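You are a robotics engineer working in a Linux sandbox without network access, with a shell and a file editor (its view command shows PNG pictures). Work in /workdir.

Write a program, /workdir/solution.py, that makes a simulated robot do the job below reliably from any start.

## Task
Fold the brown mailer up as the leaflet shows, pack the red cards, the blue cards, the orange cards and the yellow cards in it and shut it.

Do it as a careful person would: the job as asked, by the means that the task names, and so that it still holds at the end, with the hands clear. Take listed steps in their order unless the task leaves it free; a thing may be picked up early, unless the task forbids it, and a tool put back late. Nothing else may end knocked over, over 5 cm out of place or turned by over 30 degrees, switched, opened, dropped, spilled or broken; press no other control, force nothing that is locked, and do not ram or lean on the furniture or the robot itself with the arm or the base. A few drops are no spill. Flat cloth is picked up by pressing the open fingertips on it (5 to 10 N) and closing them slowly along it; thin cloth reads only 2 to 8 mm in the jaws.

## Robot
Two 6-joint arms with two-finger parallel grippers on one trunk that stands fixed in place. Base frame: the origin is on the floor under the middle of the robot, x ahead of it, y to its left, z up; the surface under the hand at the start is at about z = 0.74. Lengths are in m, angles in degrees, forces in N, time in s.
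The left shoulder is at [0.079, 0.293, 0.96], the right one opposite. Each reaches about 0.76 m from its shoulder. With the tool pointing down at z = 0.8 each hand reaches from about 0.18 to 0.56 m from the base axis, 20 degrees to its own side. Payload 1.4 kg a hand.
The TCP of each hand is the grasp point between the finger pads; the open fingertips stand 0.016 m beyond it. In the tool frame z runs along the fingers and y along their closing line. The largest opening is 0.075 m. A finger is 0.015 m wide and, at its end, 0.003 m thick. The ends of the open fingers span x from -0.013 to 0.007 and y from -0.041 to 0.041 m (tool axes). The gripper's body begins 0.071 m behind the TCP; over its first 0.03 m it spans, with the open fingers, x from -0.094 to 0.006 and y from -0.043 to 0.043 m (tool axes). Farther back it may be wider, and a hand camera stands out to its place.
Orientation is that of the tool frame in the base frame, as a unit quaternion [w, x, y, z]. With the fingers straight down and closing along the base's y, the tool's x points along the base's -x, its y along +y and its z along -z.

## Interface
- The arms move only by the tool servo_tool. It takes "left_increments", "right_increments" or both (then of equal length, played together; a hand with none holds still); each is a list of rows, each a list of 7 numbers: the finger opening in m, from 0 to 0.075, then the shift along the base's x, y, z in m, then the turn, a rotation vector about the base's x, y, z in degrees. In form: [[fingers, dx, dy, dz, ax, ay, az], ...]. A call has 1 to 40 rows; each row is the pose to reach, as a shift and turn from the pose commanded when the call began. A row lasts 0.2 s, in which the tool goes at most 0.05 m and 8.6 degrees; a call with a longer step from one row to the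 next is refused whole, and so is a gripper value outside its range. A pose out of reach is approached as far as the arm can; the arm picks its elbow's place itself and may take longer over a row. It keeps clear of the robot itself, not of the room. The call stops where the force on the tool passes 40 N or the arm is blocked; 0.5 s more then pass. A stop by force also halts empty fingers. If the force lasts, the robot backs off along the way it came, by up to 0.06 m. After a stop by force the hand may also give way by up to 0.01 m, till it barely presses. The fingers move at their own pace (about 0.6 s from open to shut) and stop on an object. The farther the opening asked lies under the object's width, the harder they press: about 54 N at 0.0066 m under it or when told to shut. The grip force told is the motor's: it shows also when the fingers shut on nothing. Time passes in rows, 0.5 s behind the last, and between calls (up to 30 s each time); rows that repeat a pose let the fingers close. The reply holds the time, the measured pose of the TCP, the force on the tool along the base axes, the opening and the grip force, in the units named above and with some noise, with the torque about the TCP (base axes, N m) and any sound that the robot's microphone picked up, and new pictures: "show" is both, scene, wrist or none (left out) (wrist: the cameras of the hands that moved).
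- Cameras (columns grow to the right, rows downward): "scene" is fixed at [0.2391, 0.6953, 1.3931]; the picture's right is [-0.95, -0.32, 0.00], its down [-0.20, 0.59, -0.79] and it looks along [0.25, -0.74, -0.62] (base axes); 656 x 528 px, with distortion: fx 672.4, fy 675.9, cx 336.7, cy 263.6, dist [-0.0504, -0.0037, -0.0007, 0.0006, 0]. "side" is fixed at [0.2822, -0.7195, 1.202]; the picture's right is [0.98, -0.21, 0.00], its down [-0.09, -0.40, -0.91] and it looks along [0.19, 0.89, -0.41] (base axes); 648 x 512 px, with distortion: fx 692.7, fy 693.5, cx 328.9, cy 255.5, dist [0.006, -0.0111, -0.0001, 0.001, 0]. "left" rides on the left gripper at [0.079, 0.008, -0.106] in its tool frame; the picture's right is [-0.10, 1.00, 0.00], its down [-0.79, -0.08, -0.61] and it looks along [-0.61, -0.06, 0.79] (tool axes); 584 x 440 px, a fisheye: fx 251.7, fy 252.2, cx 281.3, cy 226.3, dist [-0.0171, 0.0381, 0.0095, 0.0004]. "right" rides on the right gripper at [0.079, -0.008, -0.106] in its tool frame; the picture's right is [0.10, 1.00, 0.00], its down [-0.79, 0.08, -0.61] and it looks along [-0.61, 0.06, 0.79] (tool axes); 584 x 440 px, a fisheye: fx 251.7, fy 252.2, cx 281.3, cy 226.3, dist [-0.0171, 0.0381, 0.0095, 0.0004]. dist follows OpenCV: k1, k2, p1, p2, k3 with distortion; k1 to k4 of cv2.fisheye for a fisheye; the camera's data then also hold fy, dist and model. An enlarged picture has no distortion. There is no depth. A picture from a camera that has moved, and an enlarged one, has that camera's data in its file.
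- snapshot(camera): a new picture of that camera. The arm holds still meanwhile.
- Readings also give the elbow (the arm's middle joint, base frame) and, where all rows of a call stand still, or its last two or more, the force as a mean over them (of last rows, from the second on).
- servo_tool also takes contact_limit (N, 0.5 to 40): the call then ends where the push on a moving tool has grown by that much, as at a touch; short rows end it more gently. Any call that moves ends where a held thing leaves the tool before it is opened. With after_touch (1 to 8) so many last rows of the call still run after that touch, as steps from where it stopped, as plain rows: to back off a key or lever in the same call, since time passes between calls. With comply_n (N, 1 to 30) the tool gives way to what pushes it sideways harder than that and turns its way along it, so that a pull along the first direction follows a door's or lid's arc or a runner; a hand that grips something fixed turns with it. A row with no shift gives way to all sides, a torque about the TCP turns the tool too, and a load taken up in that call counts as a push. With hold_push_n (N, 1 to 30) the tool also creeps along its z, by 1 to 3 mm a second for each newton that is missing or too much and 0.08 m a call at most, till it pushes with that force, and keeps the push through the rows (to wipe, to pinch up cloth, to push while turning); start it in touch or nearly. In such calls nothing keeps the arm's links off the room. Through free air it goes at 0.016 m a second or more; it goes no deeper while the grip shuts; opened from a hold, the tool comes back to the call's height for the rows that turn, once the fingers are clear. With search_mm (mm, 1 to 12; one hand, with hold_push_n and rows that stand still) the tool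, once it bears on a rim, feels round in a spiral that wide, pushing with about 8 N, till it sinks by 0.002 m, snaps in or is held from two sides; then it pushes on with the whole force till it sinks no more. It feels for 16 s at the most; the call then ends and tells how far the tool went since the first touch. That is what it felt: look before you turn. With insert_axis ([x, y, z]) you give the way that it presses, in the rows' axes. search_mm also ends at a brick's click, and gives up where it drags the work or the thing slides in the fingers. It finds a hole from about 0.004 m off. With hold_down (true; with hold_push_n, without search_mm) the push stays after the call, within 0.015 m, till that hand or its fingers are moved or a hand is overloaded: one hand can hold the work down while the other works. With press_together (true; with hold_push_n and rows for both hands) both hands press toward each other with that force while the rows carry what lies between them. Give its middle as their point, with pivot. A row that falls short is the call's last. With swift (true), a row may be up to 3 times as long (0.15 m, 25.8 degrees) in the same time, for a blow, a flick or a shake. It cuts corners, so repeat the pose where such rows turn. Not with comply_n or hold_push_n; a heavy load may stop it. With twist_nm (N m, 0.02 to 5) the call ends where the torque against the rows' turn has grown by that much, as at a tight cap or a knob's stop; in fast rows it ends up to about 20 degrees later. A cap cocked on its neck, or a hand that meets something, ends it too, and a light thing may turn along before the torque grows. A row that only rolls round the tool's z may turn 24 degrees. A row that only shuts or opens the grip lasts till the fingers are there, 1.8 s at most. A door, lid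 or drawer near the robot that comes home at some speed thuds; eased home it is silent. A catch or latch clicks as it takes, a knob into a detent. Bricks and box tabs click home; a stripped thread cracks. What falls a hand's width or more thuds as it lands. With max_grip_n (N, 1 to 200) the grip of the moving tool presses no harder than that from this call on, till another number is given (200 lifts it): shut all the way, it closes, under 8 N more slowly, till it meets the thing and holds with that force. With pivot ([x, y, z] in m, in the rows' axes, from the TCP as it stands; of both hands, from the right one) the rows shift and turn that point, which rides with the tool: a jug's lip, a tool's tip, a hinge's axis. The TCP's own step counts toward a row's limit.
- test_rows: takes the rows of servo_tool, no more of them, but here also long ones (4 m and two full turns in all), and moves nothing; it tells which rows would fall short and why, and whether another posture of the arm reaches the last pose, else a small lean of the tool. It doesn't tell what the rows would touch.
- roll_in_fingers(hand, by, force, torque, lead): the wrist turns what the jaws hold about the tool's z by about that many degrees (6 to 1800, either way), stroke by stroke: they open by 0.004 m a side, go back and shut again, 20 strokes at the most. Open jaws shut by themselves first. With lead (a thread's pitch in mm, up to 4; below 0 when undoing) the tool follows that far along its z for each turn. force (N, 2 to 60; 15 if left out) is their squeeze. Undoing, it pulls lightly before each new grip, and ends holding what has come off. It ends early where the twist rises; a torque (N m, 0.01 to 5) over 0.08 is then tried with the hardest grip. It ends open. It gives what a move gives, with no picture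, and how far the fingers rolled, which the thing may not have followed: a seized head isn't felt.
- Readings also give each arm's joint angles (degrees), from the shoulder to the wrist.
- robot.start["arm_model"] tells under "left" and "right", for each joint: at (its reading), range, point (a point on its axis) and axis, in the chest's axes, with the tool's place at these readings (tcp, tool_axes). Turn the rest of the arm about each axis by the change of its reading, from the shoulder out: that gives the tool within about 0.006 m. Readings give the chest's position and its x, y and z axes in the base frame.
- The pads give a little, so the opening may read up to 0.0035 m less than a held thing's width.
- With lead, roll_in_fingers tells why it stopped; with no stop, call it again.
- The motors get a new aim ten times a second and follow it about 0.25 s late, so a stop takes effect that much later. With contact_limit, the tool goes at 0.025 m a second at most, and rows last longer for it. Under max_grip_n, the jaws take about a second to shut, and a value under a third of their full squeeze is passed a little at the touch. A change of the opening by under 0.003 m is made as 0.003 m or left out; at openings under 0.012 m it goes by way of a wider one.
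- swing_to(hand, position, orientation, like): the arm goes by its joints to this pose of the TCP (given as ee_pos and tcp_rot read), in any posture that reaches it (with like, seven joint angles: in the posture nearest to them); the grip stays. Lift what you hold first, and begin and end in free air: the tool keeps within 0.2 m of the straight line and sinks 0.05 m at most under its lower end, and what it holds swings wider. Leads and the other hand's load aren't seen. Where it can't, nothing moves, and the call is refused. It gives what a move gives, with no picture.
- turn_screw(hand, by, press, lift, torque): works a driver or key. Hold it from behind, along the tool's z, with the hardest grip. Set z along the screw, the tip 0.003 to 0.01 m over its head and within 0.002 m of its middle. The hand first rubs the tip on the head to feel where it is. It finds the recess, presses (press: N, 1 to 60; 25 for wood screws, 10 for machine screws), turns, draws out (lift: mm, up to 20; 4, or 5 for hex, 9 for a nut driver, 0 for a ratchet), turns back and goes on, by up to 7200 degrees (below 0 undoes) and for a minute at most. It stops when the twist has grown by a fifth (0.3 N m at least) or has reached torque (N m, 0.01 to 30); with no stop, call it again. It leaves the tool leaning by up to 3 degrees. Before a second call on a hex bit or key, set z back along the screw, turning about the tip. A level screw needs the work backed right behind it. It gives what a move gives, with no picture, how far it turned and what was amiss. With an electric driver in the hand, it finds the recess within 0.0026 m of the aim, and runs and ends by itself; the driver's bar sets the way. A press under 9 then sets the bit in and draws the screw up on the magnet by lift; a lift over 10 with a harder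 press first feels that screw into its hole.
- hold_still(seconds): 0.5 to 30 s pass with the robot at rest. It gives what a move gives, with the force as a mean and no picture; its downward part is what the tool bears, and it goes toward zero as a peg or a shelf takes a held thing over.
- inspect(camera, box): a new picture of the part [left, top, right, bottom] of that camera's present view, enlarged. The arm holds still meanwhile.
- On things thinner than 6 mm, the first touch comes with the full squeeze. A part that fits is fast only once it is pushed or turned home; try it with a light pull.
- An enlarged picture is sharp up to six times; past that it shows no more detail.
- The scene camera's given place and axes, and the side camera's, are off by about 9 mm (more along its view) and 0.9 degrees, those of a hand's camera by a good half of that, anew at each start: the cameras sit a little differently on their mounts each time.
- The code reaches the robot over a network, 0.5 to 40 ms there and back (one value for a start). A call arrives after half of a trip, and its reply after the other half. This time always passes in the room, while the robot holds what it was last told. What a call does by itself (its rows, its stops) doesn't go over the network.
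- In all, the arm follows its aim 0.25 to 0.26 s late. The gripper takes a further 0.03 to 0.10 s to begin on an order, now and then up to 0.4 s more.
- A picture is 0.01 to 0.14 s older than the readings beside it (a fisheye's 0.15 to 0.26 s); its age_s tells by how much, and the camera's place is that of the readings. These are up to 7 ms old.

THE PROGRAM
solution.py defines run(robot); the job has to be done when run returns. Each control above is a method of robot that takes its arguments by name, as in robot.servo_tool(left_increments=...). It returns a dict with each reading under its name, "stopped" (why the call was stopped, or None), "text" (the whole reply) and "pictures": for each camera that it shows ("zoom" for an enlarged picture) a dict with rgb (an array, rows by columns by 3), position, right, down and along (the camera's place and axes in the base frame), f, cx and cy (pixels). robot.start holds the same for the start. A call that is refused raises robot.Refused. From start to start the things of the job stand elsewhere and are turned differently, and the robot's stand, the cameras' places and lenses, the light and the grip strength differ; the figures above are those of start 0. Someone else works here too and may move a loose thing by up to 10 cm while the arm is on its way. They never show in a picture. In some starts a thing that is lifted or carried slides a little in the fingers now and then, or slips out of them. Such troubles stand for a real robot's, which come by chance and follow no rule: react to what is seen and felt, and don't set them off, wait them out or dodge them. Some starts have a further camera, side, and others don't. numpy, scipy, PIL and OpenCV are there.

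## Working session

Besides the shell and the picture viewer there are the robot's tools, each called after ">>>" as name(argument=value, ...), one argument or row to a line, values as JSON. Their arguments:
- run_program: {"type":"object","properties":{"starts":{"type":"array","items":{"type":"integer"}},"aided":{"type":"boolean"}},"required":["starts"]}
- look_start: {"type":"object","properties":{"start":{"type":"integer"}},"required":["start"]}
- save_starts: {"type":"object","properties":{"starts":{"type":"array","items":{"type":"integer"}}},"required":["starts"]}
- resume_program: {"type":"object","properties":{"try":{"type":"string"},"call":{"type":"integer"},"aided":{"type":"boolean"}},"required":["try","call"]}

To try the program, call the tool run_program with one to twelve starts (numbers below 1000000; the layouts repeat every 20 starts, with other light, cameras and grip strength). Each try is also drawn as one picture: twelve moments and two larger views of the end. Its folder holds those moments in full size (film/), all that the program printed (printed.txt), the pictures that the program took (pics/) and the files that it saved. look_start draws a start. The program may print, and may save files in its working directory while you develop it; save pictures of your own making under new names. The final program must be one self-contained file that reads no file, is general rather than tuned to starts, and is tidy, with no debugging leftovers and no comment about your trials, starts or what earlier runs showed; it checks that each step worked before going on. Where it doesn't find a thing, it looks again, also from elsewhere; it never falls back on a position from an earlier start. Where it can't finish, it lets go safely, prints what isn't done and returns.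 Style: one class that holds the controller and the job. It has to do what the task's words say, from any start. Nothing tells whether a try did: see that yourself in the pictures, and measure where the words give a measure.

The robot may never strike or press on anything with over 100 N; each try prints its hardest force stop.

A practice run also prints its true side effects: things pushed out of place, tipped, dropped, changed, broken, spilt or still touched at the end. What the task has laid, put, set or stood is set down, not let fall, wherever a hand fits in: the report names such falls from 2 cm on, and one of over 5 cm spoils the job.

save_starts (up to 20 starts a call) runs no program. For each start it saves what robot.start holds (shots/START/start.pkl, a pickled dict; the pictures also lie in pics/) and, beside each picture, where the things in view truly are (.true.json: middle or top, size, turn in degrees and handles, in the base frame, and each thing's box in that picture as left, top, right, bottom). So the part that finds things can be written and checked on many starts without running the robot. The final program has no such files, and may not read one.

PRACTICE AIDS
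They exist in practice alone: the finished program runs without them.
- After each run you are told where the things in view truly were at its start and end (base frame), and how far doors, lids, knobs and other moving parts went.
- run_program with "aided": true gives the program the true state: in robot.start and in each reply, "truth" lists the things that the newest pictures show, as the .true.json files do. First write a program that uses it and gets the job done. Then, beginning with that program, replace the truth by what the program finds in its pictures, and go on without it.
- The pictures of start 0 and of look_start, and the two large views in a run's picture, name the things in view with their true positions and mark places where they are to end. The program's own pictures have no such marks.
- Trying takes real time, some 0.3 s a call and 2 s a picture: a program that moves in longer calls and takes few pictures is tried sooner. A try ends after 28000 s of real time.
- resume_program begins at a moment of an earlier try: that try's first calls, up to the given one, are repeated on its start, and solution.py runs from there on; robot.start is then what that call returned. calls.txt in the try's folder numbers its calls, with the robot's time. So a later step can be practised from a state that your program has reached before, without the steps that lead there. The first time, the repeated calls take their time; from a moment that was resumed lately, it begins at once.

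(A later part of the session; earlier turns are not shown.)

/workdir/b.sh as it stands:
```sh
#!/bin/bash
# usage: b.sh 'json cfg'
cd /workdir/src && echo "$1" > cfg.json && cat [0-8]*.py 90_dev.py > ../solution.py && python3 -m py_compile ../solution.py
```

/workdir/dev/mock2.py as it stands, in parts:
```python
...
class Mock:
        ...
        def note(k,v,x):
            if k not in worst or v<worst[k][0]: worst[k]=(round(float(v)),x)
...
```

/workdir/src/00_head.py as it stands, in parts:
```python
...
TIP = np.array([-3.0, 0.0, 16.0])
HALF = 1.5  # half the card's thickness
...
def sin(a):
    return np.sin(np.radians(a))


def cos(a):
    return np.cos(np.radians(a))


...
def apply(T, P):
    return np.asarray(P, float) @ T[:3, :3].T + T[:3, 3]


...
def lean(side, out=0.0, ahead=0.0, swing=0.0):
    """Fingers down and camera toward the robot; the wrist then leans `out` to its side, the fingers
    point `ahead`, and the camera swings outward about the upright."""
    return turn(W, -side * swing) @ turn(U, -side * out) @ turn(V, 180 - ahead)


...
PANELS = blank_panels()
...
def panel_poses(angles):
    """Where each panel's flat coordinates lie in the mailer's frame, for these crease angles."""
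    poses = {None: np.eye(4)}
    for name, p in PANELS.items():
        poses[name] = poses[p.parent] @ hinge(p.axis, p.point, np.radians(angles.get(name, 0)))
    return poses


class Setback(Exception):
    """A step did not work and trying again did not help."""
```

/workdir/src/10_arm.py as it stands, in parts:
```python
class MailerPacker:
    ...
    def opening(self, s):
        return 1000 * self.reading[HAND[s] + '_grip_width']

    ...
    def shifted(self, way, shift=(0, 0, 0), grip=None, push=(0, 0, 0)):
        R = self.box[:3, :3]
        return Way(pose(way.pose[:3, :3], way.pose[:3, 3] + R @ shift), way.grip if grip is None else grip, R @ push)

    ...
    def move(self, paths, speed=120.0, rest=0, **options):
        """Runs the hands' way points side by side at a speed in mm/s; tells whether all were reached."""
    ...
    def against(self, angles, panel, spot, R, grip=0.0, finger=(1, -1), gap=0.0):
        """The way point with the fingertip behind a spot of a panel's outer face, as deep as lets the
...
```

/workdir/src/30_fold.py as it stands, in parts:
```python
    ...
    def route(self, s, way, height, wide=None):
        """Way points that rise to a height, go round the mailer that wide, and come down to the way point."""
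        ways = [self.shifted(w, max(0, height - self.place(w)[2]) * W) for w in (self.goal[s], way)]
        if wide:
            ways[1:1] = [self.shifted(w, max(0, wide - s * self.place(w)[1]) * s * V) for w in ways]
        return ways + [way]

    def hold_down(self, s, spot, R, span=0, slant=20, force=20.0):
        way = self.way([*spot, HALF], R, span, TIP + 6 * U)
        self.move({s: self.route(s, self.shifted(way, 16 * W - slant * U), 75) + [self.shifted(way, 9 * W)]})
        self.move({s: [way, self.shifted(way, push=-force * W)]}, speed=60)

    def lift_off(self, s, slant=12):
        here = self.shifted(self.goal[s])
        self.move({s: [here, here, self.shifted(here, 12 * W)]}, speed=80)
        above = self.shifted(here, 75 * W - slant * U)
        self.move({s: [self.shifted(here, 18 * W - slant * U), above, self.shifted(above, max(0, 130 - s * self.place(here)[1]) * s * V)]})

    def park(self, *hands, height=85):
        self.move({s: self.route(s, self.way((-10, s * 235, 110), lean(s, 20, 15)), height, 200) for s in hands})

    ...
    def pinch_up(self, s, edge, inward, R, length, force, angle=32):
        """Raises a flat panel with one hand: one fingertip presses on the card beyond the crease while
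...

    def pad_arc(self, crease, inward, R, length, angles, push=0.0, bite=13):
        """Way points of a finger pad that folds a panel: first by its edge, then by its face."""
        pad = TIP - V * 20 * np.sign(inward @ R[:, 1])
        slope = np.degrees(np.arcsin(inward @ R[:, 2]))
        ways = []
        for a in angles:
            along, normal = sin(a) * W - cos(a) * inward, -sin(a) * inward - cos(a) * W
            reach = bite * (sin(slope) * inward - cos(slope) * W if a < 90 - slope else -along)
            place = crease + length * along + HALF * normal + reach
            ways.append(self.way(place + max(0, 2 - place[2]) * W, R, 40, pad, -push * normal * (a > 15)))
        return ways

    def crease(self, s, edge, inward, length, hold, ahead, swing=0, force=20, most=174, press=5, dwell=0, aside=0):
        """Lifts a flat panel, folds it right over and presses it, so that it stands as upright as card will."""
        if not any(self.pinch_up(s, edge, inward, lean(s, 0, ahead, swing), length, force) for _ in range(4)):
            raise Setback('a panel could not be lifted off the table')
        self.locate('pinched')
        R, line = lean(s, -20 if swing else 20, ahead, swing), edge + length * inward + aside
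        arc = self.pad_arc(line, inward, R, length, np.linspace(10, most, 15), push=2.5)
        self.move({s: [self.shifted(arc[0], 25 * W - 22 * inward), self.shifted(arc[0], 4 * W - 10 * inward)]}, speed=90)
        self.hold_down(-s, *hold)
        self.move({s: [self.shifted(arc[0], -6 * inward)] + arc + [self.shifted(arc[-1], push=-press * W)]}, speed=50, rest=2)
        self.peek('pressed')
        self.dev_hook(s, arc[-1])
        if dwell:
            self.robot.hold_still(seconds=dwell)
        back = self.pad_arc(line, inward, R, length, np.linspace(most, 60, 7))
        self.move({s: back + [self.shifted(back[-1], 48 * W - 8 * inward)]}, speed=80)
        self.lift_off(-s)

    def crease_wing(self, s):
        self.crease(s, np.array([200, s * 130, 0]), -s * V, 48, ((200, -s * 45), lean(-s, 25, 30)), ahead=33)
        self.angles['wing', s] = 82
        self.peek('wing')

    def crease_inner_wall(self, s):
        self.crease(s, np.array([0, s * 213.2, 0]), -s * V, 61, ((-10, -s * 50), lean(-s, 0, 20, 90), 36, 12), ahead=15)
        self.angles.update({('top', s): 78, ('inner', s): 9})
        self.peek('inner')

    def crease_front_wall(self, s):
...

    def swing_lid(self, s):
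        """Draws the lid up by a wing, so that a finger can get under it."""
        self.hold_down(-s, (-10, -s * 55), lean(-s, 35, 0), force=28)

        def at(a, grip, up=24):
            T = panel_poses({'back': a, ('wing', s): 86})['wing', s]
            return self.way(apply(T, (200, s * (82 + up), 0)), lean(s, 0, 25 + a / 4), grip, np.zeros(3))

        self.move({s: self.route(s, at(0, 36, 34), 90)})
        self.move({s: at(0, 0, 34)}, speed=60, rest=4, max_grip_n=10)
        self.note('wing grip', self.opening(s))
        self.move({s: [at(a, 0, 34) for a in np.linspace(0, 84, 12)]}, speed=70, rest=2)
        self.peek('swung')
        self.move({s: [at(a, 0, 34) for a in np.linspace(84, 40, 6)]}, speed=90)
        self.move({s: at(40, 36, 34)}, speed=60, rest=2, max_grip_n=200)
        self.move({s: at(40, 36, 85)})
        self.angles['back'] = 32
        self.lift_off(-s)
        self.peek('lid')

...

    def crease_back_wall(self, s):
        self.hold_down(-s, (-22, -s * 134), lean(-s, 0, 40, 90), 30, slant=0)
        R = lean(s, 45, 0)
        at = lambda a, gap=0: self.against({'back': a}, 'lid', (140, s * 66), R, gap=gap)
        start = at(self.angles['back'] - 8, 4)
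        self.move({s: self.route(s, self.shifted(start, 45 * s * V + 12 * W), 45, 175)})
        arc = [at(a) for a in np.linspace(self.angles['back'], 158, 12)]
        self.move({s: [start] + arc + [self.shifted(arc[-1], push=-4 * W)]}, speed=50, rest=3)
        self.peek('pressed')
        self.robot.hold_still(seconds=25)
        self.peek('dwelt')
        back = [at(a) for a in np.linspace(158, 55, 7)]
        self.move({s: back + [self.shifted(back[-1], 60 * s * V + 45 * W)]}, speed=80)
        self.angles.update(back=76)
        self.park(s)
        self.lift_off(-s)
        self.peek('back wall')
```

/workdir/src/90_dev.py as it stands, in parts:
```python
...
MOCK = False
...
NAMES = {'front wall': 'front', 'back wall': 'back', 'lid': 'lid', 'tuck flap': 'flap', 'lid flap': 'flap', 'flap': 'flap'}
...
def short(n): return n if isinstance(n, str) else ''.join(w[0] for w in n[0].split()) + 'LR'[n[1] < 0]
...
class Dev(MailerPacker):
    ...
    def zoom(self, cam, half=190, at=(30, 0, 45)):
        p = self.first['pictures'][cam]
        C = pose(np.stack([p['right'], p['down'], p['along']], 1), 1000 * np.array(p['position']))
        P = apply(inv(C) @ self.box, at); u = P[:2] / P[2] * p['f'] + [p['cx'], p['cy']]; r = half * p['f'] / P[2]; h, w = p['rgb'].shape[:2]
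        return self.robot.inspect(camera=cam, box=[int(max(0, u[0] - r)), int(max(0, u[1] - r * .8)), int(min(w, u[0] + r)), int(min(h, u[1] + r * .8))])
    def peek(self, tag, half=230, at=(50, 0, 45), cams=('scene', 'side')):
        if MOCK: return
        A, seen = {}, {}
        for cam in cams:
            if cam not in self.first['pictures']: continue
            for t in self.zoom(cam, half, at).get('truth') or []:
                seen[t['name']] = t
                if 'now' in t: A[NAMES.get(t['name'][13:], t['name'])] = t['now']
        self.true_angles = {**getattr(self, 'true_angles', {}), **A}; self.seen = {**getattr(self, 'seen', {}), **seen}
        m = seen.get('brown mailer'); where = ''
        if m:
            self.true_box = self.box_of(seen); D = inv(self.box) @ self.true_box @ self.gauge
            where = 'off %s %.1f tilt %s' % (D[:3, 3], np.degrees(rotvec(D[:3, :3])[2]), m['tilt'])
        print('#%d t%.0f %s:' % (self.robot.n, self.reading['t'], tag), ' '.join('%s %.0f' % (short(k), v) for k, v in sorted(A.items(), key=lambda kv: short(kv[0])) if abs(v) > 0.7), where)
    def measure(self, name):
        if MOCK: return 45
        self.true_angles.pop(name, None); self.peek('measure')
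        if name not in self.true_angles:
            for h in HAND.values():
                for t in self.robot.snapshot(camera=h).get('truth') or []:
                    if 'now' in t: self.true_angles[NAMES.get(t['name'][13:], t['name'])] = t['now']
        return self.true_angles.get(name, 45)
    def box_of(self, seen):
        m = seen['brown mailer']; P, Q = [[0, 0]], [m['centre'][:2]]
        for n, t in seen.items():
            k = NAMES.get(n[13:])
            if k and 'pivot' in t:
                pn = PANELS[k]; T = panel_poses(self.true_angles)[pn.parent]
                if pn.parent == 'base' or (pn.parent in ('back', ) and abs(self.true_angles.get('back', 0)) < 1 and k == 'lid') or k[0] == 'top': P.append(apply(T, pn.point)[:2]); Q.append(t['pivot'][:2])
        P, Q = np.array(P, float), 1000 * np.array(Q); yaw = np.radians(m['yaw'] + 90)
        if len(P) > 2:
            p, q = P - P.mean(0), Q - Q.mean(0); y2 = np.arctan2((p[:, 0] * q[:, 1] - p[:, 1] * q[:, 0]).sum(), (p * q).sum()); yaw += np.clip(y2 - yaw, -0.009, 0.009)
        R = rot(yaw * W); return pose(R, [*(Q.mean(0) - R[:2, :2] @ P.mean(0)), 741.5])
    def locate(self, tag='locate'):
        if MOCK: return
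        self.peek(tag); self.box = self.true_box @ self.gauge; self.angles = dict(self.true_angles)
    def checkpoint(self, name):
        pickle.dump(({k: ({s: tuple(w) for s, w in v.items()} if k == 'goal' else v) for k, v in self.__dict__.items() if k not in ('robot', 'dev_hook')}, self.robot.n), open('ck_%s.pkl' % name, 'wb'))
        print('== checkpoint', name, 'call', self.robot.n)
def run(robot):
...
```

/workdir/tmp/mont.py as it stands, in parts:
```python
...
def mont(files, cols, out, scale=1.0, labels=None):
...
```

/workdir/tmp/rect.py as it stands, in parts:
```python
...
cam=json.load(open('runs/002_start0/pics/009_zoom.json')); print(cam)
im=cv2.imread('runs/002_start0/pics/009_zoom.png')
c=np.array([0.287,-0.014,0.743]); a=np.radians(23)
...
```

```bash
cd /workdir; python3 - <<'E'
p='src/30_fold.py'; t=open(p).read()
a=t.index("    def pad_arc("); b=t.index("    def swing_lid("); c=t.index("    def crease_back_wall(")
t=t[:a]+'''    def pad_arc(self, crease, inward, R, length, angles, push=0.0, bite=13):
        """Way points of a finger pad that folds a panel: first by its edge, then by its face."""
        pad = TIP - V * 20 * np.sign(inward @ R[:, 1])
        slope = np.degrees(np.arcsin(inward @ R[:, 2]))
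        ways = []
        for a in angles:
            along, normal = sin(a) * W - cos(a) * inward, -sin(a) * inward - cos(a) * W
            reach = bite * (sin(slope) * inward - cos(slope) * W if a < 90 - slope else -along)
            place = crease + length * along + HALF * normal + reach
            force = push * np.interp(a, [12, 40], [0, 1])
            ways.append(self.way(place + max(0, 2 - place[2]) * W, R, 40, pad, -force * normal))
        return ways

    def fold_over(self, s, line, inward, length, R, hold, most, push, dwell=0):
        """Gets a pad under a panel's raised edge and folds the panel over while the other hand holds."""
        arc = self.pad_arc(line, inward, R, length, np.linspace(12, most, 15), push)
        self.move({s: self.route(s, self.shifted(arc[0], 25 * W - 18 * inward), 45) + [self.shifted(arc[0], 4 * W - 10 * inward)]}, speed=90)
        self.hold_down(-s, *hold)
        self.move({s: [self.shifted(arc[0], -6 * inward)] + arc}, speed=50, rest=3)
        self.peek('pressed')
        self.dwell(dwell)
        back = self.pad_arc(line, inward, R, length, np.linspace(most, 60, 7))
        self.move({s: back + [self.shifted(back[-1], 48 * W - 8 * inward)]}, speed=80)
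        self.lift_off(-s)

    def dwell(self, seconds):
        """Card that is held folded springs back less."""
        for _ in range(round(seconds / 30)):
            self.reading = self.robot.hold_still(seconds=30)

    def lift_panel(self, s, *pinch):
        if not any(self.pinch_up(s, *pinch) for _ in range(4)):
            raise Setback('a panel could not be lifted off the table')

    def crease_wing(self, s):
        self.lift_panel(s, np.array([200, s * 130, 0]), -s * V, lean(s, 0, 33), 48, 20)
        self.locate('pinched')
        self.fold_over(s, np.array([200, s * 82, 0]), -s * V, 48, lean(s, 20, 33), ((200, -s * 45), lean(-s, 25, 30)), 174, 4.5)
        self.angles['wing', s] = 90
        self.peek('wing')

    def lift_side(self, s):
        self.lift_panel(s, np.array([0, s * 213.2, 0]), -s * V, lean(s, 0, 15), 61, 20, 36)
        self.angles['top', s] = 13
        self.park(s)

    def crease_front_wall(self, s):
        self.lift_panel(s, np.array([-121.7, s * 40, 0]), U, lean(s, 0, 20, 90), 57.7, 26, 36)
        self.locate('pinched')
        self.fold_over(s, np.array([-64, s * 22, 0]), U, 57.7, lean(s, -18, 38, 90), ((30, -s * 26), lean(-s, 0, 38, 90), 36, 20, 25), 143, 6, 120)
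        self.angles['front'] = 86
        self.peek('front wall')

'''+t[b:c]+'''    def sweep(self, crease, angle, panel, spot, R, push=0.0, gap=0.0, grip=0.0, finger=(1, -1)):
        """The way point that pushes a panel with a crease at that angle."""
        shape = {**self.angles, crease: angle}
        way = self.against(shape, panel, spot, R, grip, finger, gap)
        return self.shifted(way, push=push * panel_poses(shape)[panel][:3, 2])

    def hold_side(self, s, u=-10):
        self.hold_down(s, (u, s * 132), lean(s, 0, 38, 90), 30, slant=0, force=22)

    def crease_back_wall(self, s, most=143, dwell=120):
        self.hold_side(-s)

        def at(a, push=0.0, gap=0.0):
            spot = np.interp(a, [25, 70], [190, 140]), s * np.interp(a, [25, 70], [70, 64])
            return self.sweep('back', a, 'lid', spot, lean(s, 45, np.interp(a, [25, 90], [15, 0])), push, gap)

        first = self.angles['back']
        start = at(first - 2, gap=4)
        self.move({s: self.route(s, self.shifted(start, 40 * s * V + 12 * W), 75, 175)})
        self.move({s: [start] + [at(a, np.interp(a - first, [0, 30], [0, 3.8])) for a in np.linspace(first, most, 12)]}, speed=50, rest=3)
        self.peek('pressed')
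        self.dwell(dwell)
        back = [at(a) for a in np.linspace(most, 0.45 * most, 7)]
        self.move({s: back + [self.shifted(back[-1], 60 * s * V + 45 * W)]}, speed=80)
        self.angles['back'] = 0.6 * most
        self.peek('back wall')

    def crease_ear(self, s, end, most=140, dwell=60):
        """Folds an ear in past the right angle; `end` is 1 at the back and -1 at the front."""
        name = ('back ear' if end > 0 else 'front ear', s)

        def at(a, push=0.0, gap=0.0):
            R = lean(s, 52, 32) if end > 0 else lean(s, np.interp(a, [100, 140], [-12, 0]), 38, 90)
            return self.sweep(name, a, name, (end * 87, s * 135), R, push, gap)

        first = self.angles.get(name, 0)
        start = at(first, gap=12)
        self.move({s: self.route(s, self.shifted(start, 30 * s * V + 25 * W), 85, 175) + [start]})
        self.move({s: [at(a, np.interp(a - first, [0, 30], [0, 1.8])) for a in np.linspace(first, most, 12)]}, speed=50, rest=3)
        self.peek('pressed')
        self.dwell(dwell)
        back = [at(a) for a in np.linspace(most, 65, 6)]
        self.move({s: back + [self.shifted(back[-1], 45 * s * V + 25 * W)]}, speed=80)
        self.angles[name] = 82
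        self.peek('ear')

    def roll_side(self, s):
        """Raises a side wall against the ears, rolls its inner half over them and pinches it home."""
        self.hold_down(-s, (-18, -s * 22), lean(-s, 0, 32, 90), 30, slant=0, force=18)
        u, inner = -22, ('inner', s)

        def at(outer, top, last=0.0, push=0.0, gap=0.0):
            shape = {('outer', s): outer, ('top', s): top, inner: last}
            spot = u, s * np.interp(outer, [0, 30], [206, 198])
            roll = np.interp(last, [0, 90], [38, 0]) + np.interp(outer, [0, 40], [8, 0])
            if last:
                grip = (96 - s * apply(panel_poses(shape)[inner], [*spot, -HALF])[1]) / cos(roll)
            else:
                grip = np.interp(outer + top, [60, 130], [0, 63])
            way = self.against(shape, inner, spot, lean(s, roll, 36), grip, (-s,), gap)
            return self.shifted(way, push=push * panel_poses(shape)[inner][:3, 2])

        bent = self.angles['top', s]
        start = at(0, bent, gap=2)
        self.move({s: self.route(s, self.shifted(start, 22 * s * V + 6 * W), 85, 200)})
        rise = [at(a, bent + min(a, 8), push=min(a / 8, 2.2)) for a in np.linspace(0, 90, 10)]
        self.move({s: [start] + rise}, speed=50)
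        self.peek('raised')
        self.move({s: [at(90, a, push=4) for a in np.linspace(bent + 15, 90, 6)]}, speed=50)
        self.peek('over')
        self.move({s: [at(90, 90, a, push=np.interp(a, [45, 90], [4, 0])) for a in np.linspace(10, 90, 9)]}, speed=40, max_grip_n=25)
        self.peek('down')
        self.move({s: self.goal[s]._replace(grip=0)}, speed=40, rest=5)
        self.note('pinched', self.opening(s), self.heard)
        self.peek('home')
        self.move({s: self.goal[s]._replace(grip=30)}, speed=200, rest=3, max_grip_n=200)
        self.move({s: self.shifted(self.goal[s], 65 * W - 20 * U)}, speed=80)
        self.angles.update({('outer', s): 90, ('top', s): 90, inner: 90})
        self.park(s)
        self.lift_off(-s, slant=0)
        self.peek('side')

'''
open(p,'w').write(t)
E
./b.sh '{"cal":14,"resume":["029_start14","slid"],"before":["j.box=pose(np.eye(3),[395,10,741.5]);j.angles.update({(\"wing\",1):88,(\"wing\",-1):88,\"back\":21})"],"steps":["j.lift_side(LEFT)","j.lift_side(RIGHT)","j.locate()","j.crease_front_wall(LEFT)","j.locate()","@front","j.crease_back_wall(LEFT)","j.locate()","@back","j.crease_ear(LEFT,1)","j.crease_ear(LEFT,-1)","j.park(LEFT);j.lift_off(RIGHT,0);j.locate();j.hold_side(LEFT)","j.crease_ear(RIGHT,1)","j.crease_ear(RIGHT,-1)","j.park(RIGHT);j.lift_off(LEFT,0);j.locate()","@ears","j.roll_side(RIGHT)","j.locate()","j.roll_side(LEFT)"]}'; python3 dev/mock2.py 14
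```

```text
dry run done: 92 calls 223 s!! 14 call 69 ['roll_side:499', 'hold_down:324'] {'card left': (0, ('3/10', (('wing', 1), (-32, 41, -64))))}
!! 14 call 80 ['roll_side:530', 'lift_off:331'] {'card left': (3, ('4/9', (('wing', 1), (-6, 41, -74))))}
!! 14 call 81 ['roll_side:499', 'hold_down:324'] {'card right': (1, ('10/18', (('wing', -1), (-44, -34, -57))))}
!! 14 call 92 ['roll_side:530', 'lift_off:331'] {'card right': (3, ('4/9', (('wing', -1), (-6, -41, -74))))}
```

```bash
cd /workdir; sed -i 's/self.hold_down(-s, (-18, -s \* 22), lean(-s, 0, 32, 90), 30, slant=0, force=18)/self.hold_down(-s, (-26, -s * 22), lean(-s, -6, 30, 90), 16, slant=0, force=18)/' src/30_fold.py; ./b.sh "$(cat src/cfg.json)"; python3 dev/mock2.py 14
```

```text
dry run done: 92 calls 223 s
```

>>> resume_program(
  try="029_start14",
  call=61,
  aided=true,
)

```text
start 14: the program ran to its end; ended at 829 s after 150 calls; force stops 0; side effects: mailer right inner is still touched; picture: runs/034_start14/film.png
truly, at the start (base frame, m): brown mailer middle [0.387, -0.012, 0.741], turned -91.0 degrees; red cards middle [0.493, 0.213, 0.749], turned 0.0 degrees; brown mailer inside top [0.391, -0.012, 0.743], turned -91.0 degrees; blue cards middle [0.595, -0.2, 0.749], turned 2.0 degrees; orange cards middle [0.585, 0.191, 0.749], turned 10.0 degrees; yellow cards middle [0.673, -0.243, 0.749], turned -17.0 degrees; pink ticket roll middle [0.288, -0.433, 0.755], turned -65.0 degrees; pink ticket roll middle [0.36, -0.432, 0.755], turned -15.0 degrees; pink ticket roll middle [0.422, -0.388, 0.755], turned 10.0 degrees; pink ticket roll middle [0.284, -0.36, 0.755], turned -90.0 degrees; pink ticket roll middle [0.356, -0.358, 0.755], turned -40.0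 degrees; peg stand middle [0.547, -0.39, 0.767], turned -90.0 degrees; brown mailer right inner wall middle [0.384, -0.198, 0.741], turned to 0.0 degrees (shut 90.0, open 0.0); brown mailer left inner wall middle [0.391, 0.175, 0.741], turned to 0.0 degrees (shut 90.0, open 0.0); brown mailer right wall top middle [0.385, -0.167, 0.741], turned to 0.0 degrees (shut 90.0, open 0.0); brown mailer left wall top middle [0.39, 0.143, 0.741], turned to 0.0 degrees (shut 90.0, open 0.0)
truly, at the end (base frame, m): brown mailer middle [0.395, -0.008, 0.742], turned -84.0 degrees; red cards middle [0.493, 0.184, 0.749], turned 1.0 degrees; brown mailer inside top [0.399, -0.008, 0.743], turned -84.0 degrees; blue cards middle [0.595, -0.2, 0.749], turned 2.0 degrees; orange cards middle [0.585, 0.191, 0.749], turned 10.0 degrees; yellow cards middle [0.673, -0.243, 0.749], turned -17.0 degrees; brown mailer right inner wall middle [0.409, -0.153, 0.806], turned to 54.6 degrees (shut 90.0, open 0.0); brown mailer right wall top middle [0.409, -0.152, 0.775], turned to 5.9 degrees (shut 90.0, open 0.0); brown mailer right front ear middle [0.362, -0.104, 0.774], turned to 84.7 degrees (shut 90.0, open 0.0); brown mailer right outer wall middle [0.406, -0.126, 0.757], turned to 33.0 degrees (shut 90.0, open 0.0); brown mailer right back ear middle [0.449, -0.097, 0.776], turned to 83.0 degrees (shut 90.0, open 0.0); brown mailer right lid wing middle [0.484, -0.088, 0.864], turned to 73.0 degrees (shut 90.0, open 0.0); brown mailer left inner wall middle [0.377, 0.177, 0.745], turned to 8.0 degrees (shut 90.0, open 0.0); brown mailer left wall top middle [0.38, 0.146, 0.742], turned to -0.3 degrees (shut 90.0, open 0.0); brown mailer front wall middle [0.325, -0.015, 0.77],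 turned to 78.2 degrees (shut 90.0, open 0.0); brown mailer back wall middle [0.467, -0.001, 0.769], turned to 73.0 degrees (shut 90.0, open 0.0)
truly, parts that move: brown mailer right inner wall turns from 90 (shut) to 0 (open) degrees: 0 at the start, -0.1 to 111.7 on the way, 54.6 at the end; brown mailer left inner wall turns from 90 (shut) to 0 (open) degrees: 0 at the start, -0.1 to 31.9 on the way, 8 at the end; brown mailer right wall top turns from 90 (shut) to 0 (open) degrees: 0 at the start, 0 to 20 on the way, 5.9 at the end; brown mailer left wall top turns from 90 (shut) to 0 (open) degrees: 0 at the start, -3.9 to 7.1 on the way, -0.3 at the end; brown mailer right outer wall turns from 90 (shut) to 0 (open) degrees: 0 at the start, 0 to 92.6 on the way, 33 at the end; brown mailer left outer wall turns from 90 (shut) to 0 (open) degrees: 0 at the start, -0.1 to 0.7 on the way, 0 at the end; brown mailer right front ear turns from 90 (shut) to 0 (open) degrees: 0 at the start, -10 to 141.9 on the way, 84.7 at the end; brown mailer left front ear turns from 90 (shut) to 0 (open) degrees: 0 at the start, -10 to 143.2 on the way, 85.4 at the end
 front 83 iR 9 wR 73 off [ 1. -0.  0.] -0.0 tilt 0
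#102 t292 locate: front 83 iR 9 wR 73 off [ 1. -0.  0.] -0.0 tilt 0
== checkpoint front call 102
#108 t310 pressed: beL -4 beR -4 iR 9 lid 6 wL 90 wR 73 off [-0.3  0.1  0. ] 0.2 tilt 0
#115 t437 back wall: beL -1 beR -1 front 70 iR 9 lid 1 wL 90 wR 73 off [-0.9 -0.1  0. ] 0.4 tilt 0
#117 t437 locate: beL -1 beR -1 front 70 iR 9 lid 1 wL 90 wR 73 off [-0.9 -0.1  0. ] 0.4 tilt 0
== checkpoint back call 117
#121 t447 pressed: back 68 beL 5 beR -1 iR 9 wL 90 off [ 0.2 -0.3  0. ] -0.1 tilt 0
#126 t511 ear: beL 5 beR -1 iL 10 iR 9 wL 90 off [-0.1 -0.5  0. ] -0.4 tilt 0
#130 t522 pressed: beL 5 beR -1 feL 143 front 74 iR 9 off [ 0.1 -0.6  0. ] -0.3 tilt 0
#135 t585 ear: beL 5 beR -1 feL 86 iL 10 iR 9 off [-0.1 -0.5  0. ] -0.4 tilt 0
#140 t593 locate: beR -1 front 74 iL 10 iR 9 wR 73 off [0.3 0.1 0. ] -0.2 tilt 0
#146 t610 pressed: back 67 beL 5 beR 139 feL 86 iL 10 wR 73 off [-0.2  0.   0. ] -0.1 tilt 0
#151 t674 ear: beL 5 beR 83 feL 85 iL 10 iR 9 off [ 0.1 -0.   0. ] 0.0 tilt 0
#155 t685 pressed: beL 5 beR 83 feL 85 feR 142 front 76 iL 10 off [-0. -0.  0.] -0.0 tilt 0
#160 t749 ear: beL 5 beR 83 feL 85 feR 85 iL 10 iR 9 off [ 0.1 -0.   0. ] 0.0 tilt 0
#165 t757 locate: beL 5 feL 85 front 76 iL 10 iR 9 wL 90 off [-0.  -0.3  0. ] -0.0 tilt 0
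== checkpoint ears call 165
#171 t770 raised: back 67 beR 86 feL 85 feR 88 front 76 iR 21 oR 83 tR 8 off [-0.   0.3  0. ] 0.0 tilt 0
#174 t773 over: back 67 beR 96 feL 85 feR 100 front 76 iR 78 oR 93 tR 14 off [-0.   0.2  0. ] 0.0 tilt 0
#177 t776 down: back 68 beR 92 feL 85 feR 94 front 76 iR 94 oR 91 tR 6 off [7.6 8.5 0. ] 3.1 tilt 0
pinched 37.0 []
#180 t783 home: back 70 beR 90 feL 85 feR 90 front 76 iR 103 oR 90 tR 4 off [8.4 8.6 0. ] 3.6 tilt 0
#187 t793 side: beL 5 feL 85 front 76 iL 10 iR 59 tR 7 wL 90 off [9.9 0.5 0. ] 3.7 tilt 0
#189 t793 locate: beL 5 feL 85 front 76 iL 10 iR 59 tR 7 wL 90 off [9.9 0.5 0. ] 3.7 tilt 0
#195 t811 raised: back 77 beR 89 feL 85 feR 89 front 77 iR 110 oR 89 tR 20 wL 90 off [-8.2  7.9  0. ] -3.2 tilt 0
#198 t814 over: back 77 beR 89 feL 85 feR 89 front 77 iR 111 oR 89 tR 19 off [-8.1  7.9  0. ] -3.2 tilt 0
#201 t816 down: back 77 beR 89 feL 91 feR 89 front 77 iR 111 oR 89 tR 19 off [-8.1  7.9  0. ] -3.2 tilt 0
pinched 2.4 []
#204 t819 home: back 77 beR 89 feL 88 feR 89 front 78 iR 112 oR 89 tR 18 off [-9.   6.3  0. ] -2.5 tilt 0
#211 t829 side: back 73 beR 83 feR 85 front 78 iL 8 iR 55 oR 33 tR 6 wR 73 off [-17.2 -11.2   0. ] 1.0 tilt 0
```

```bash
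cd /workdir; head -12 runs/034_start14/printed.txt | cut -c1-200; ls runs/034_start14/pics/*zoom.png | wc -l; f=$(ls runs/034_start14/pics/*zoom.png); echo $f | tr ' ' '\n' | sed 's/.*\///; s/_zoom.png//' | tr '\n' ' '; cat > tmp/pk.py <<'E'
"""pk.py run cols scale call... : montage of the pictures taken at these call numbers"""
import sys,glob; sys.path.insert(0,'/workdir/tmp'); from mont import mont
run=glob.glob('/workdir/runs/%s*'%sys.argv[1])[0]
calls=[l.split() for l in open(run+'/calls.txt')]; ins=[int(c[0]) for c in calls if c[-1]=='inspect']
Z=sorted(glob.glob(run+'/pics/*zoom.png')); m=dict(zip(ins[::-1],Z[::-1]))
C=list(map(int,sys.argv[4:])); mont([m[c] for c in C],int(sys.argv[2]),'/workdir/tmp/m1.png',float(sys.argv[3]),C)
E
python3 tmp/pk.py 034 3 0.8 107 108 121 130 146 171 173 174 180
```

```text
pinch 65.1 57.4 31.0
pinch 71.5 62.0 34.2
#77 t134 locate: iL 10 iR 9 off [-0.2 -3.5  0. ] 0.6 tilt 0
pinch 68.0 59.2 28.7
#85 t150 pinched: front 16 iL 10 iR 9 off [0. 0. 0.] -0.4 tilt 0
#91 t163 pressed: back 21 feL -10 feR -10 front 140 off [0. 0. 0.] 0.0 tilt 0
#100 t292 front wall: front 83 iR 9 wR 73 off [ 1. -0.  0.] -0.0 tilt 0
#102 t292 locate: front 83 iR 9 wR 73 off [ 1. -0.  0.] -0.0 tilt 0
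== checkpoint front call 102
#108 t310 pressed: beL -4 beR -4 iR 9 lid 6 wL 90 wR 73 off [-0.3  0.1  0. ] 0.2 tilt 0
#115 t437 back wall: beL -1 beR -1 front 70 iR 9 lid 1 wL 90 wR 73 off [-0.9 -0.1  0. ] 0.4 tilt 0
#117 t437 locate: beL -1 beR -1 front 70 iR 9 lid 1 wL 90 wR 73 off [-0.9 -0.1  0. ] 0.4 tilt 0
59
081 100 101 110 111 117 118 130 131 132 133 139 140 150 151 152 153 156 157 163 164 167 168 174 175 179 180 185 186 191 192 196 197 202 203 208 209 214 215 217 218 220 221 223 224 230 231 232 233 239 240 242 243 245 246 248 249 255 256 
```

View /workdir/tmp/m1.png

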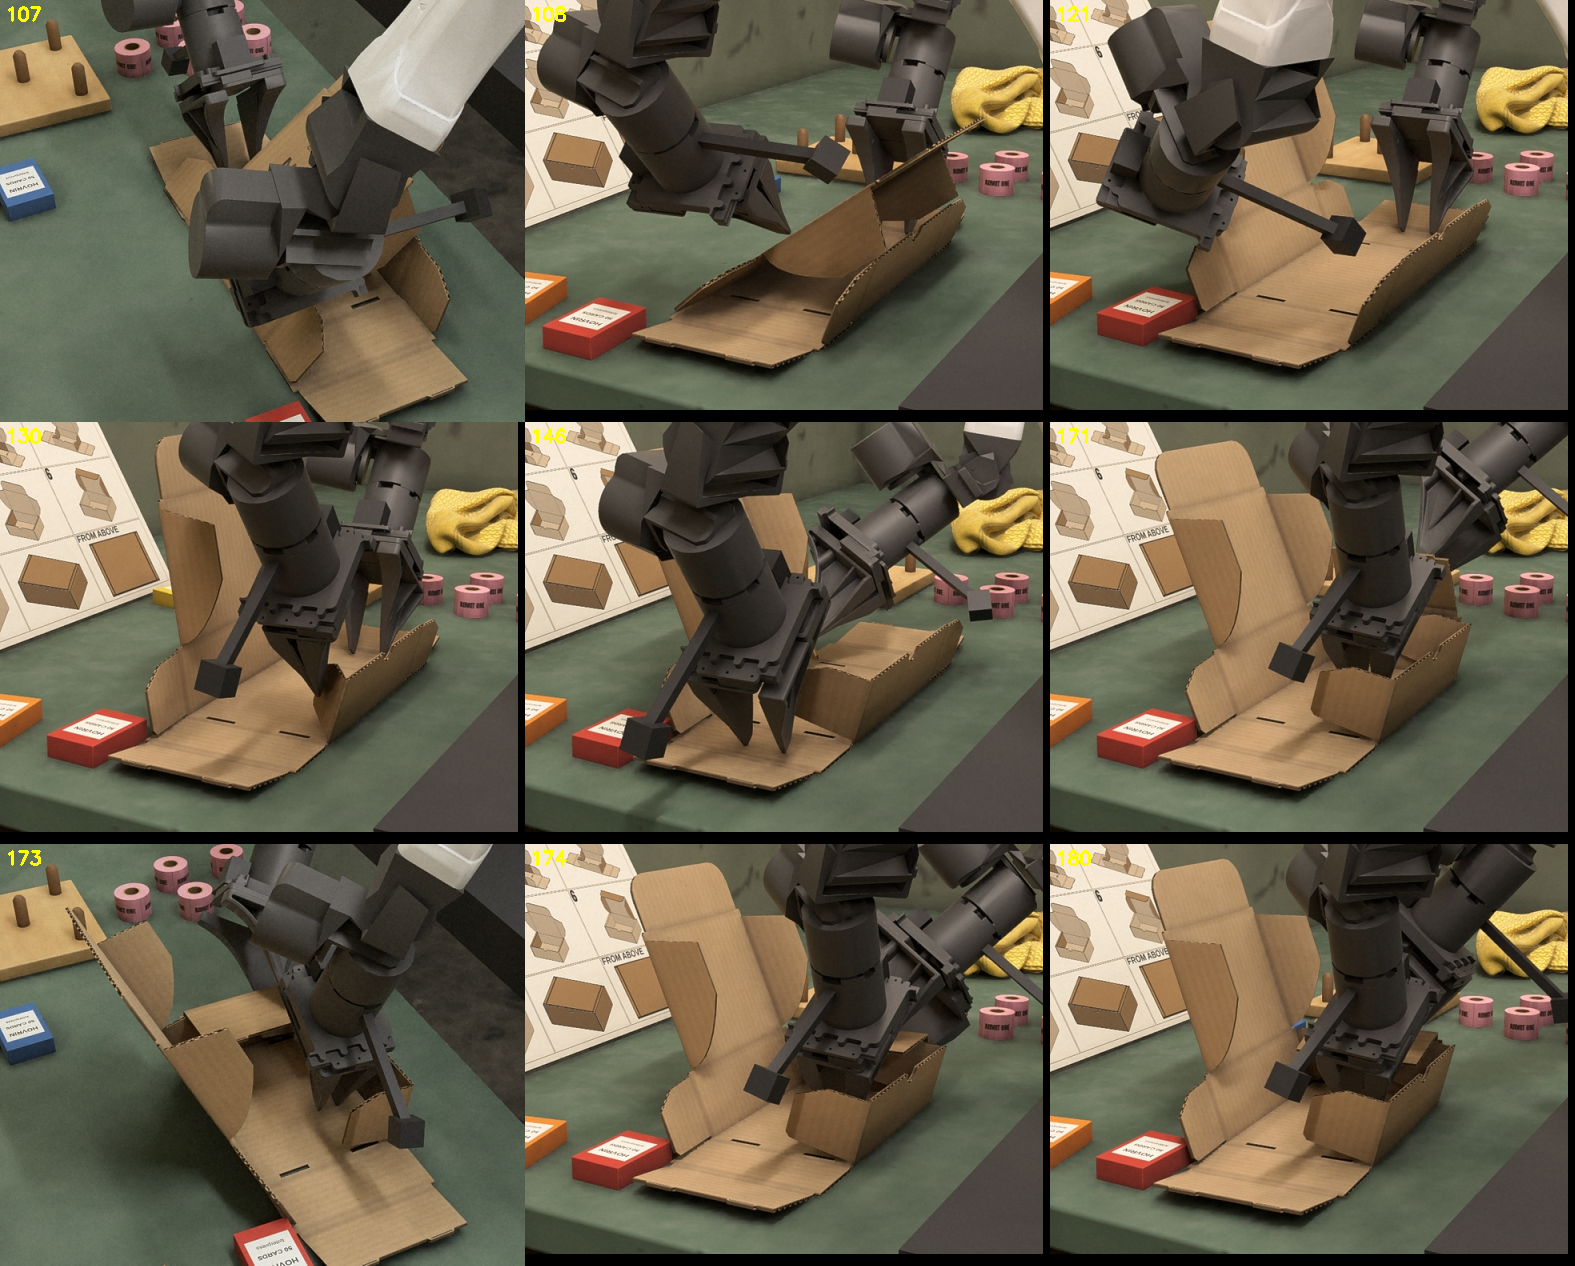

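```bash
cd /workdir; python3 - <<'E'
p='src/90_dev.py'; t=open(p).read()
a=t.index("    def measure(self"); b=t.index("    def box_of(")
t=t[:a]+'''    def measure(self, name, quiet=False):
        if MOCK: return self.angles.get(name, 45)
        c = apply(panel_poses({**self.true_angles, **self.angles})[name], [*PANELS[name].outline.mean(0), 0])
        for cam in ('side', 'scene'):
            if cam not in self.first['pictures']: continue
            A = {NAMES.get(t['name'][13:], t['name']): t['now'] for t in self.zoom(cam, 70, c).get('truth') or [] if 'now' in t}
            self.true_angles.update(A)
            if name in A:
                if not quiet: print('   ', short(name), A[name], end=' ')
                return A[name]
        print('    (%s unseen)' % short(name), end=' '); self.true_angles[name] = self.angles.get(name, 0)
        return self.true_angles[name]
'''+t[b:]
t=t.replace("        self.peek(tag); self.box =","        self.peek(tag)\n        for k in ('front', 'back'):\n            if k not in self.fresh and self.angles.get(k, 0) > 5: self.measure(k)\n        self.box =")
t=t.replace("        self.true_angles = {**getattr(self, 'true_angles', {}), **A};","        self.fresh = A; self.true_angles = {**getattr(self, 'true_angles', {}), **A};")
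open(p,'w').write(t)
p='src/30_fold.py'; t=open(p).read()
t=t.replace('''    def roll_side(self, s):''','''    def right_walls(self, s):
        """Pushes the end walls a little past upright, so that they stop as upright as they can."""
        for name, panel, spot, R in (('back', 'lid', (140, s * 64), lean(s, 45, 0)), ('front', 'front', (-108, s * 50), lean(s, -12, 30, 90))):
            start = self.sweep(name, 58, panel, spot, R, gap=3)
            aside = 55 * s * V + 20 * W
            self.move({s: self.route(s, self.shifted(start, aside if name == 'back' else 30 * W), 85, 175) + [start]})
            self.move({s: [self.sweep(name, a, panel, spot, R, push) for a, push in ((75, 0), (93, 2))]}, speed=50, rest=8)
            self.move({s: [start, self.shifted(start, aside if name == 'back' else 30 * W)]}, speed=80)
            self.angles[name] = 85

    def roll_side(self, s):''')
open(p,'w').write(t)
E
./b.sh '{"cal":14,"resume":["034_start14","ears"],"before":["j.box=pose(np.eye(3),[395,10,741.5]);j.angles.update({(\"wing\",1):88,(\"wing\",-1):88,\"back\":70,\"front\":75,(\"top\",1):10,(\"top\",-1):10,(\"front ear\",1):85,(\"front ear\",-1):85,(\"back ear\",-1):85})"],"steps":["j.locate()","j.hold_side(LEFT)","j.right_walls(RIGHT)","j.park(RIGHT);j.lift_off(LEFT,0);j.locate()","@up","j.angles[\"top\",-1]=10;j.roll_side(RIGHT)"]}'; python3 dev/mock2.py 14
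```

```text
dry run done: 23 calls 67 s
```

>>> resume_program(
  try="034_start14",
  call=165,
  aided=true,
)

```text
start 14: the program ran to its end; ended at 822 s after 41 calls; force stops 0; side effects: none; picture: runs/035_start14/film.png
truly, at the start (base frame, m): brown mailer middle [0.387, -0.012, 0.741], turned -91.0 degrees; red cards middle [0.493, 0.213, 0.749], turned 0.0 degrees; brown mailer inside top [0.391, -0.012, 0.743], turned -91.0 degrees; blue cards middle [0.595, -0.2, 0.749], turned 2.0 degrees; orange cards middle [0.585, 0.191, 0.749], turned 10.0 degrees; yellow cards middle [0.673, -0.243, 0.749], turned -17.0 degrees; pink ticket roll middle [0.288, -0.433, 0.755], turned -65.0 degrees; pink ticket roll middle [0.36, -0.432, 0.755], turned -15.0 degrees; pink ticket roll middle [0.422, -0.388, 0.755], turned 10.0 degrees; pink ticket roll middle [0.284, -0.36, 0.755], turned -90.0 degrees; pink ticket roll middle [0.356, -0.358, 0.755], turned -40.0 degrees; peg stand middle [0.547, -0.39, 0.767], turned -90.0 degrees; brown mailer right inner wall middle [0.384, -0.198, 0.741], turned to 0.0 degrees (shut 90.0, open 0.0); brown mailer left inner wall middle [0.391, 0.175, 0.741], turned to 0.0 degrees (shut 90.0, open 0.0); brown mailer right wall top middle [0.385, -0.167, 0.741], turned to 0.0 degrees (shut 90.0, open 0.0); brown mailer left wall top middle [0.39, 0.143, 0.741], turned to 0.0 degrees (shut 90.0, open 0.0)
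truly, at the end (base frame, m): brown mailer middle [0.398, 0.003, 0.741], turned -91.0 degrees; red cards middle [0.491, 0.183, 0.749], turned -2.0 degrees; brown mailer inside top [0.402, 0.003, 0.743], turned -91.0 degrees; blue cards middle [0.595, -0.2, 0.749], turned 2.0 degrees; orange cards middle [0.585, 0.191, 0.749], turned 10.0 degrees; yellow cards middle [0.673, -0.243, 0.749], turned -17.0 degrees; brown mailer left lid wing middle [0.478, 0.083, 0.865], turned to 89.7 degrees (shut 90.0, open 0.0); brown mailer lid middle [0.496, 0.001, 0.857], turned to 0.5 degrees (shut 90.0, open 0.0); brown mailer left back ear middle [0.471, 0.119, 0.769], turned to 4.7 degrees (shut 90.0, open 0.0); brown mailer left front ear middle [0.361, 0.096, 0.773], turned to 85.4 degrees (shut 90.0, open 0.0); brown mailer right wall top middle [0.396, -0.129, 0.789], turned to 20.8 degrees (shut 90.0, open 0.0); brown mailer right inner wall middle [0.396, -0.11, 0.813], turned to 62.0 degrees (shut 90.0, open 0.0); brown mailer tuck flap middle [0.521, 0.0, 0.941], turned to 0.1 degrees (shut 90.0, open 0.0); brown mailer back wall middle [0.471, 0.001, 0.769], turned to 73.4 degrees (shut 90.0, open 0.0); brown mailer left outer wall middle [0.401, 0.125, 0.742], turned to 0.1 degrees (shut 90.0, open 0.0); brown mailer left wall top middle [0.402, 0.157, 0.742], turned to 0.5 degrees (shut 90.0, open 0.0)
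truly, parts that move: brown mailer right inner wall turns from 90 (shut) to 0 (open) degrees: 0 at the start, -0.1 to 110.2 on the way, 62 at the end; brown mailer left inner wall turns from 90 (shut) to 0 (open) degrees: 0 at the start, -0.1 to 31.9 on the way, 9.9 at the end; brown mailer right wall top turns from 90 (shut) to 0 (open) degrees: 0 at the start, 0 to 39.5 on the way, 20.8 at the end; brown mailer left wall top turns from 90 (shut) to 0 (open) degrees: 0 at the start, 0 to 7.1 on the way, 0.5 at the end; brown mailer right outer wall turns from 90 (shut) to 0 (open) degrees: 0 at the start, -0.3 to 90.9 on the way, 50.3 at the end; brown mailer left outer wall turns from 90 (shut) to 0 (open) degrees: 0 at the start, -0.1 to 0.7 on the way, 0.1 at the end; brown mailer right front ear turns from 90 (shut) to 0 (open) degrees: 0 at the start, -10 to 141.9 on the way, 84.7 at the end; brown mailer left front ear turns from 90 (shut) to 0 (open) degrees: 0 at the start, -10 to 143.2 on the way, 85.4 at the end
#167 t757 locate: beL 5 feL 85 front 76 iL 10 iR 9 wL 90 off [-0. -0.  0.] -0.0 tilt 0
    (back unseen) #182 t791 locate: beL 5 feL 85 front 84 iL 10 iR 9 wL 90 wR 73 off [-0.3 -0.   0. ] -0.2 tilt 0
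    (back unseen) == checkpoint up call 184
#190 t804 raised: back 79 beR 89 feL 85 feR 89 front 83 iR 20 oR 87 tR 7 wR 113 off [-0.1  0.2  0. ] -0.1 tilt 0
#193 t807 over: back 73 beR 96 feL 85 feR 90 front 83 iR 58 oR 90 tR 40 off [-0.1  0.2  0. ] -0.0 tilt 0
#196 t809 down: back 74 beR 92 feL 85 feR 95 front 82 iR 104 oR 91 tR 19 wR 92 off [0.2 0.3 0. ] 0.2 tilt 0
pinched 38.1 []
#199 t811 home: back 76 beR 89 feL 85 feR 90 front 82 iR 108 oR 89 tR 20 wR 92 off [0.2 0.2 0. ] 0.2 tilt 0
NOTE 201 ['stopped in row 5 (right hand): the held thing left the tool; the commanded pose is now the measured one']
#206 t822 side: back 73 beL 5 feL 85 iR 62 tR 21 wL 90 off [-2.7 -7.2  0. ] -1.4 tilt 0
```

```bash
cd /workdir; python3 tmp/pk.py 035 3 0.8 189 192 195 190 193 199
```

```text
(no output)
```

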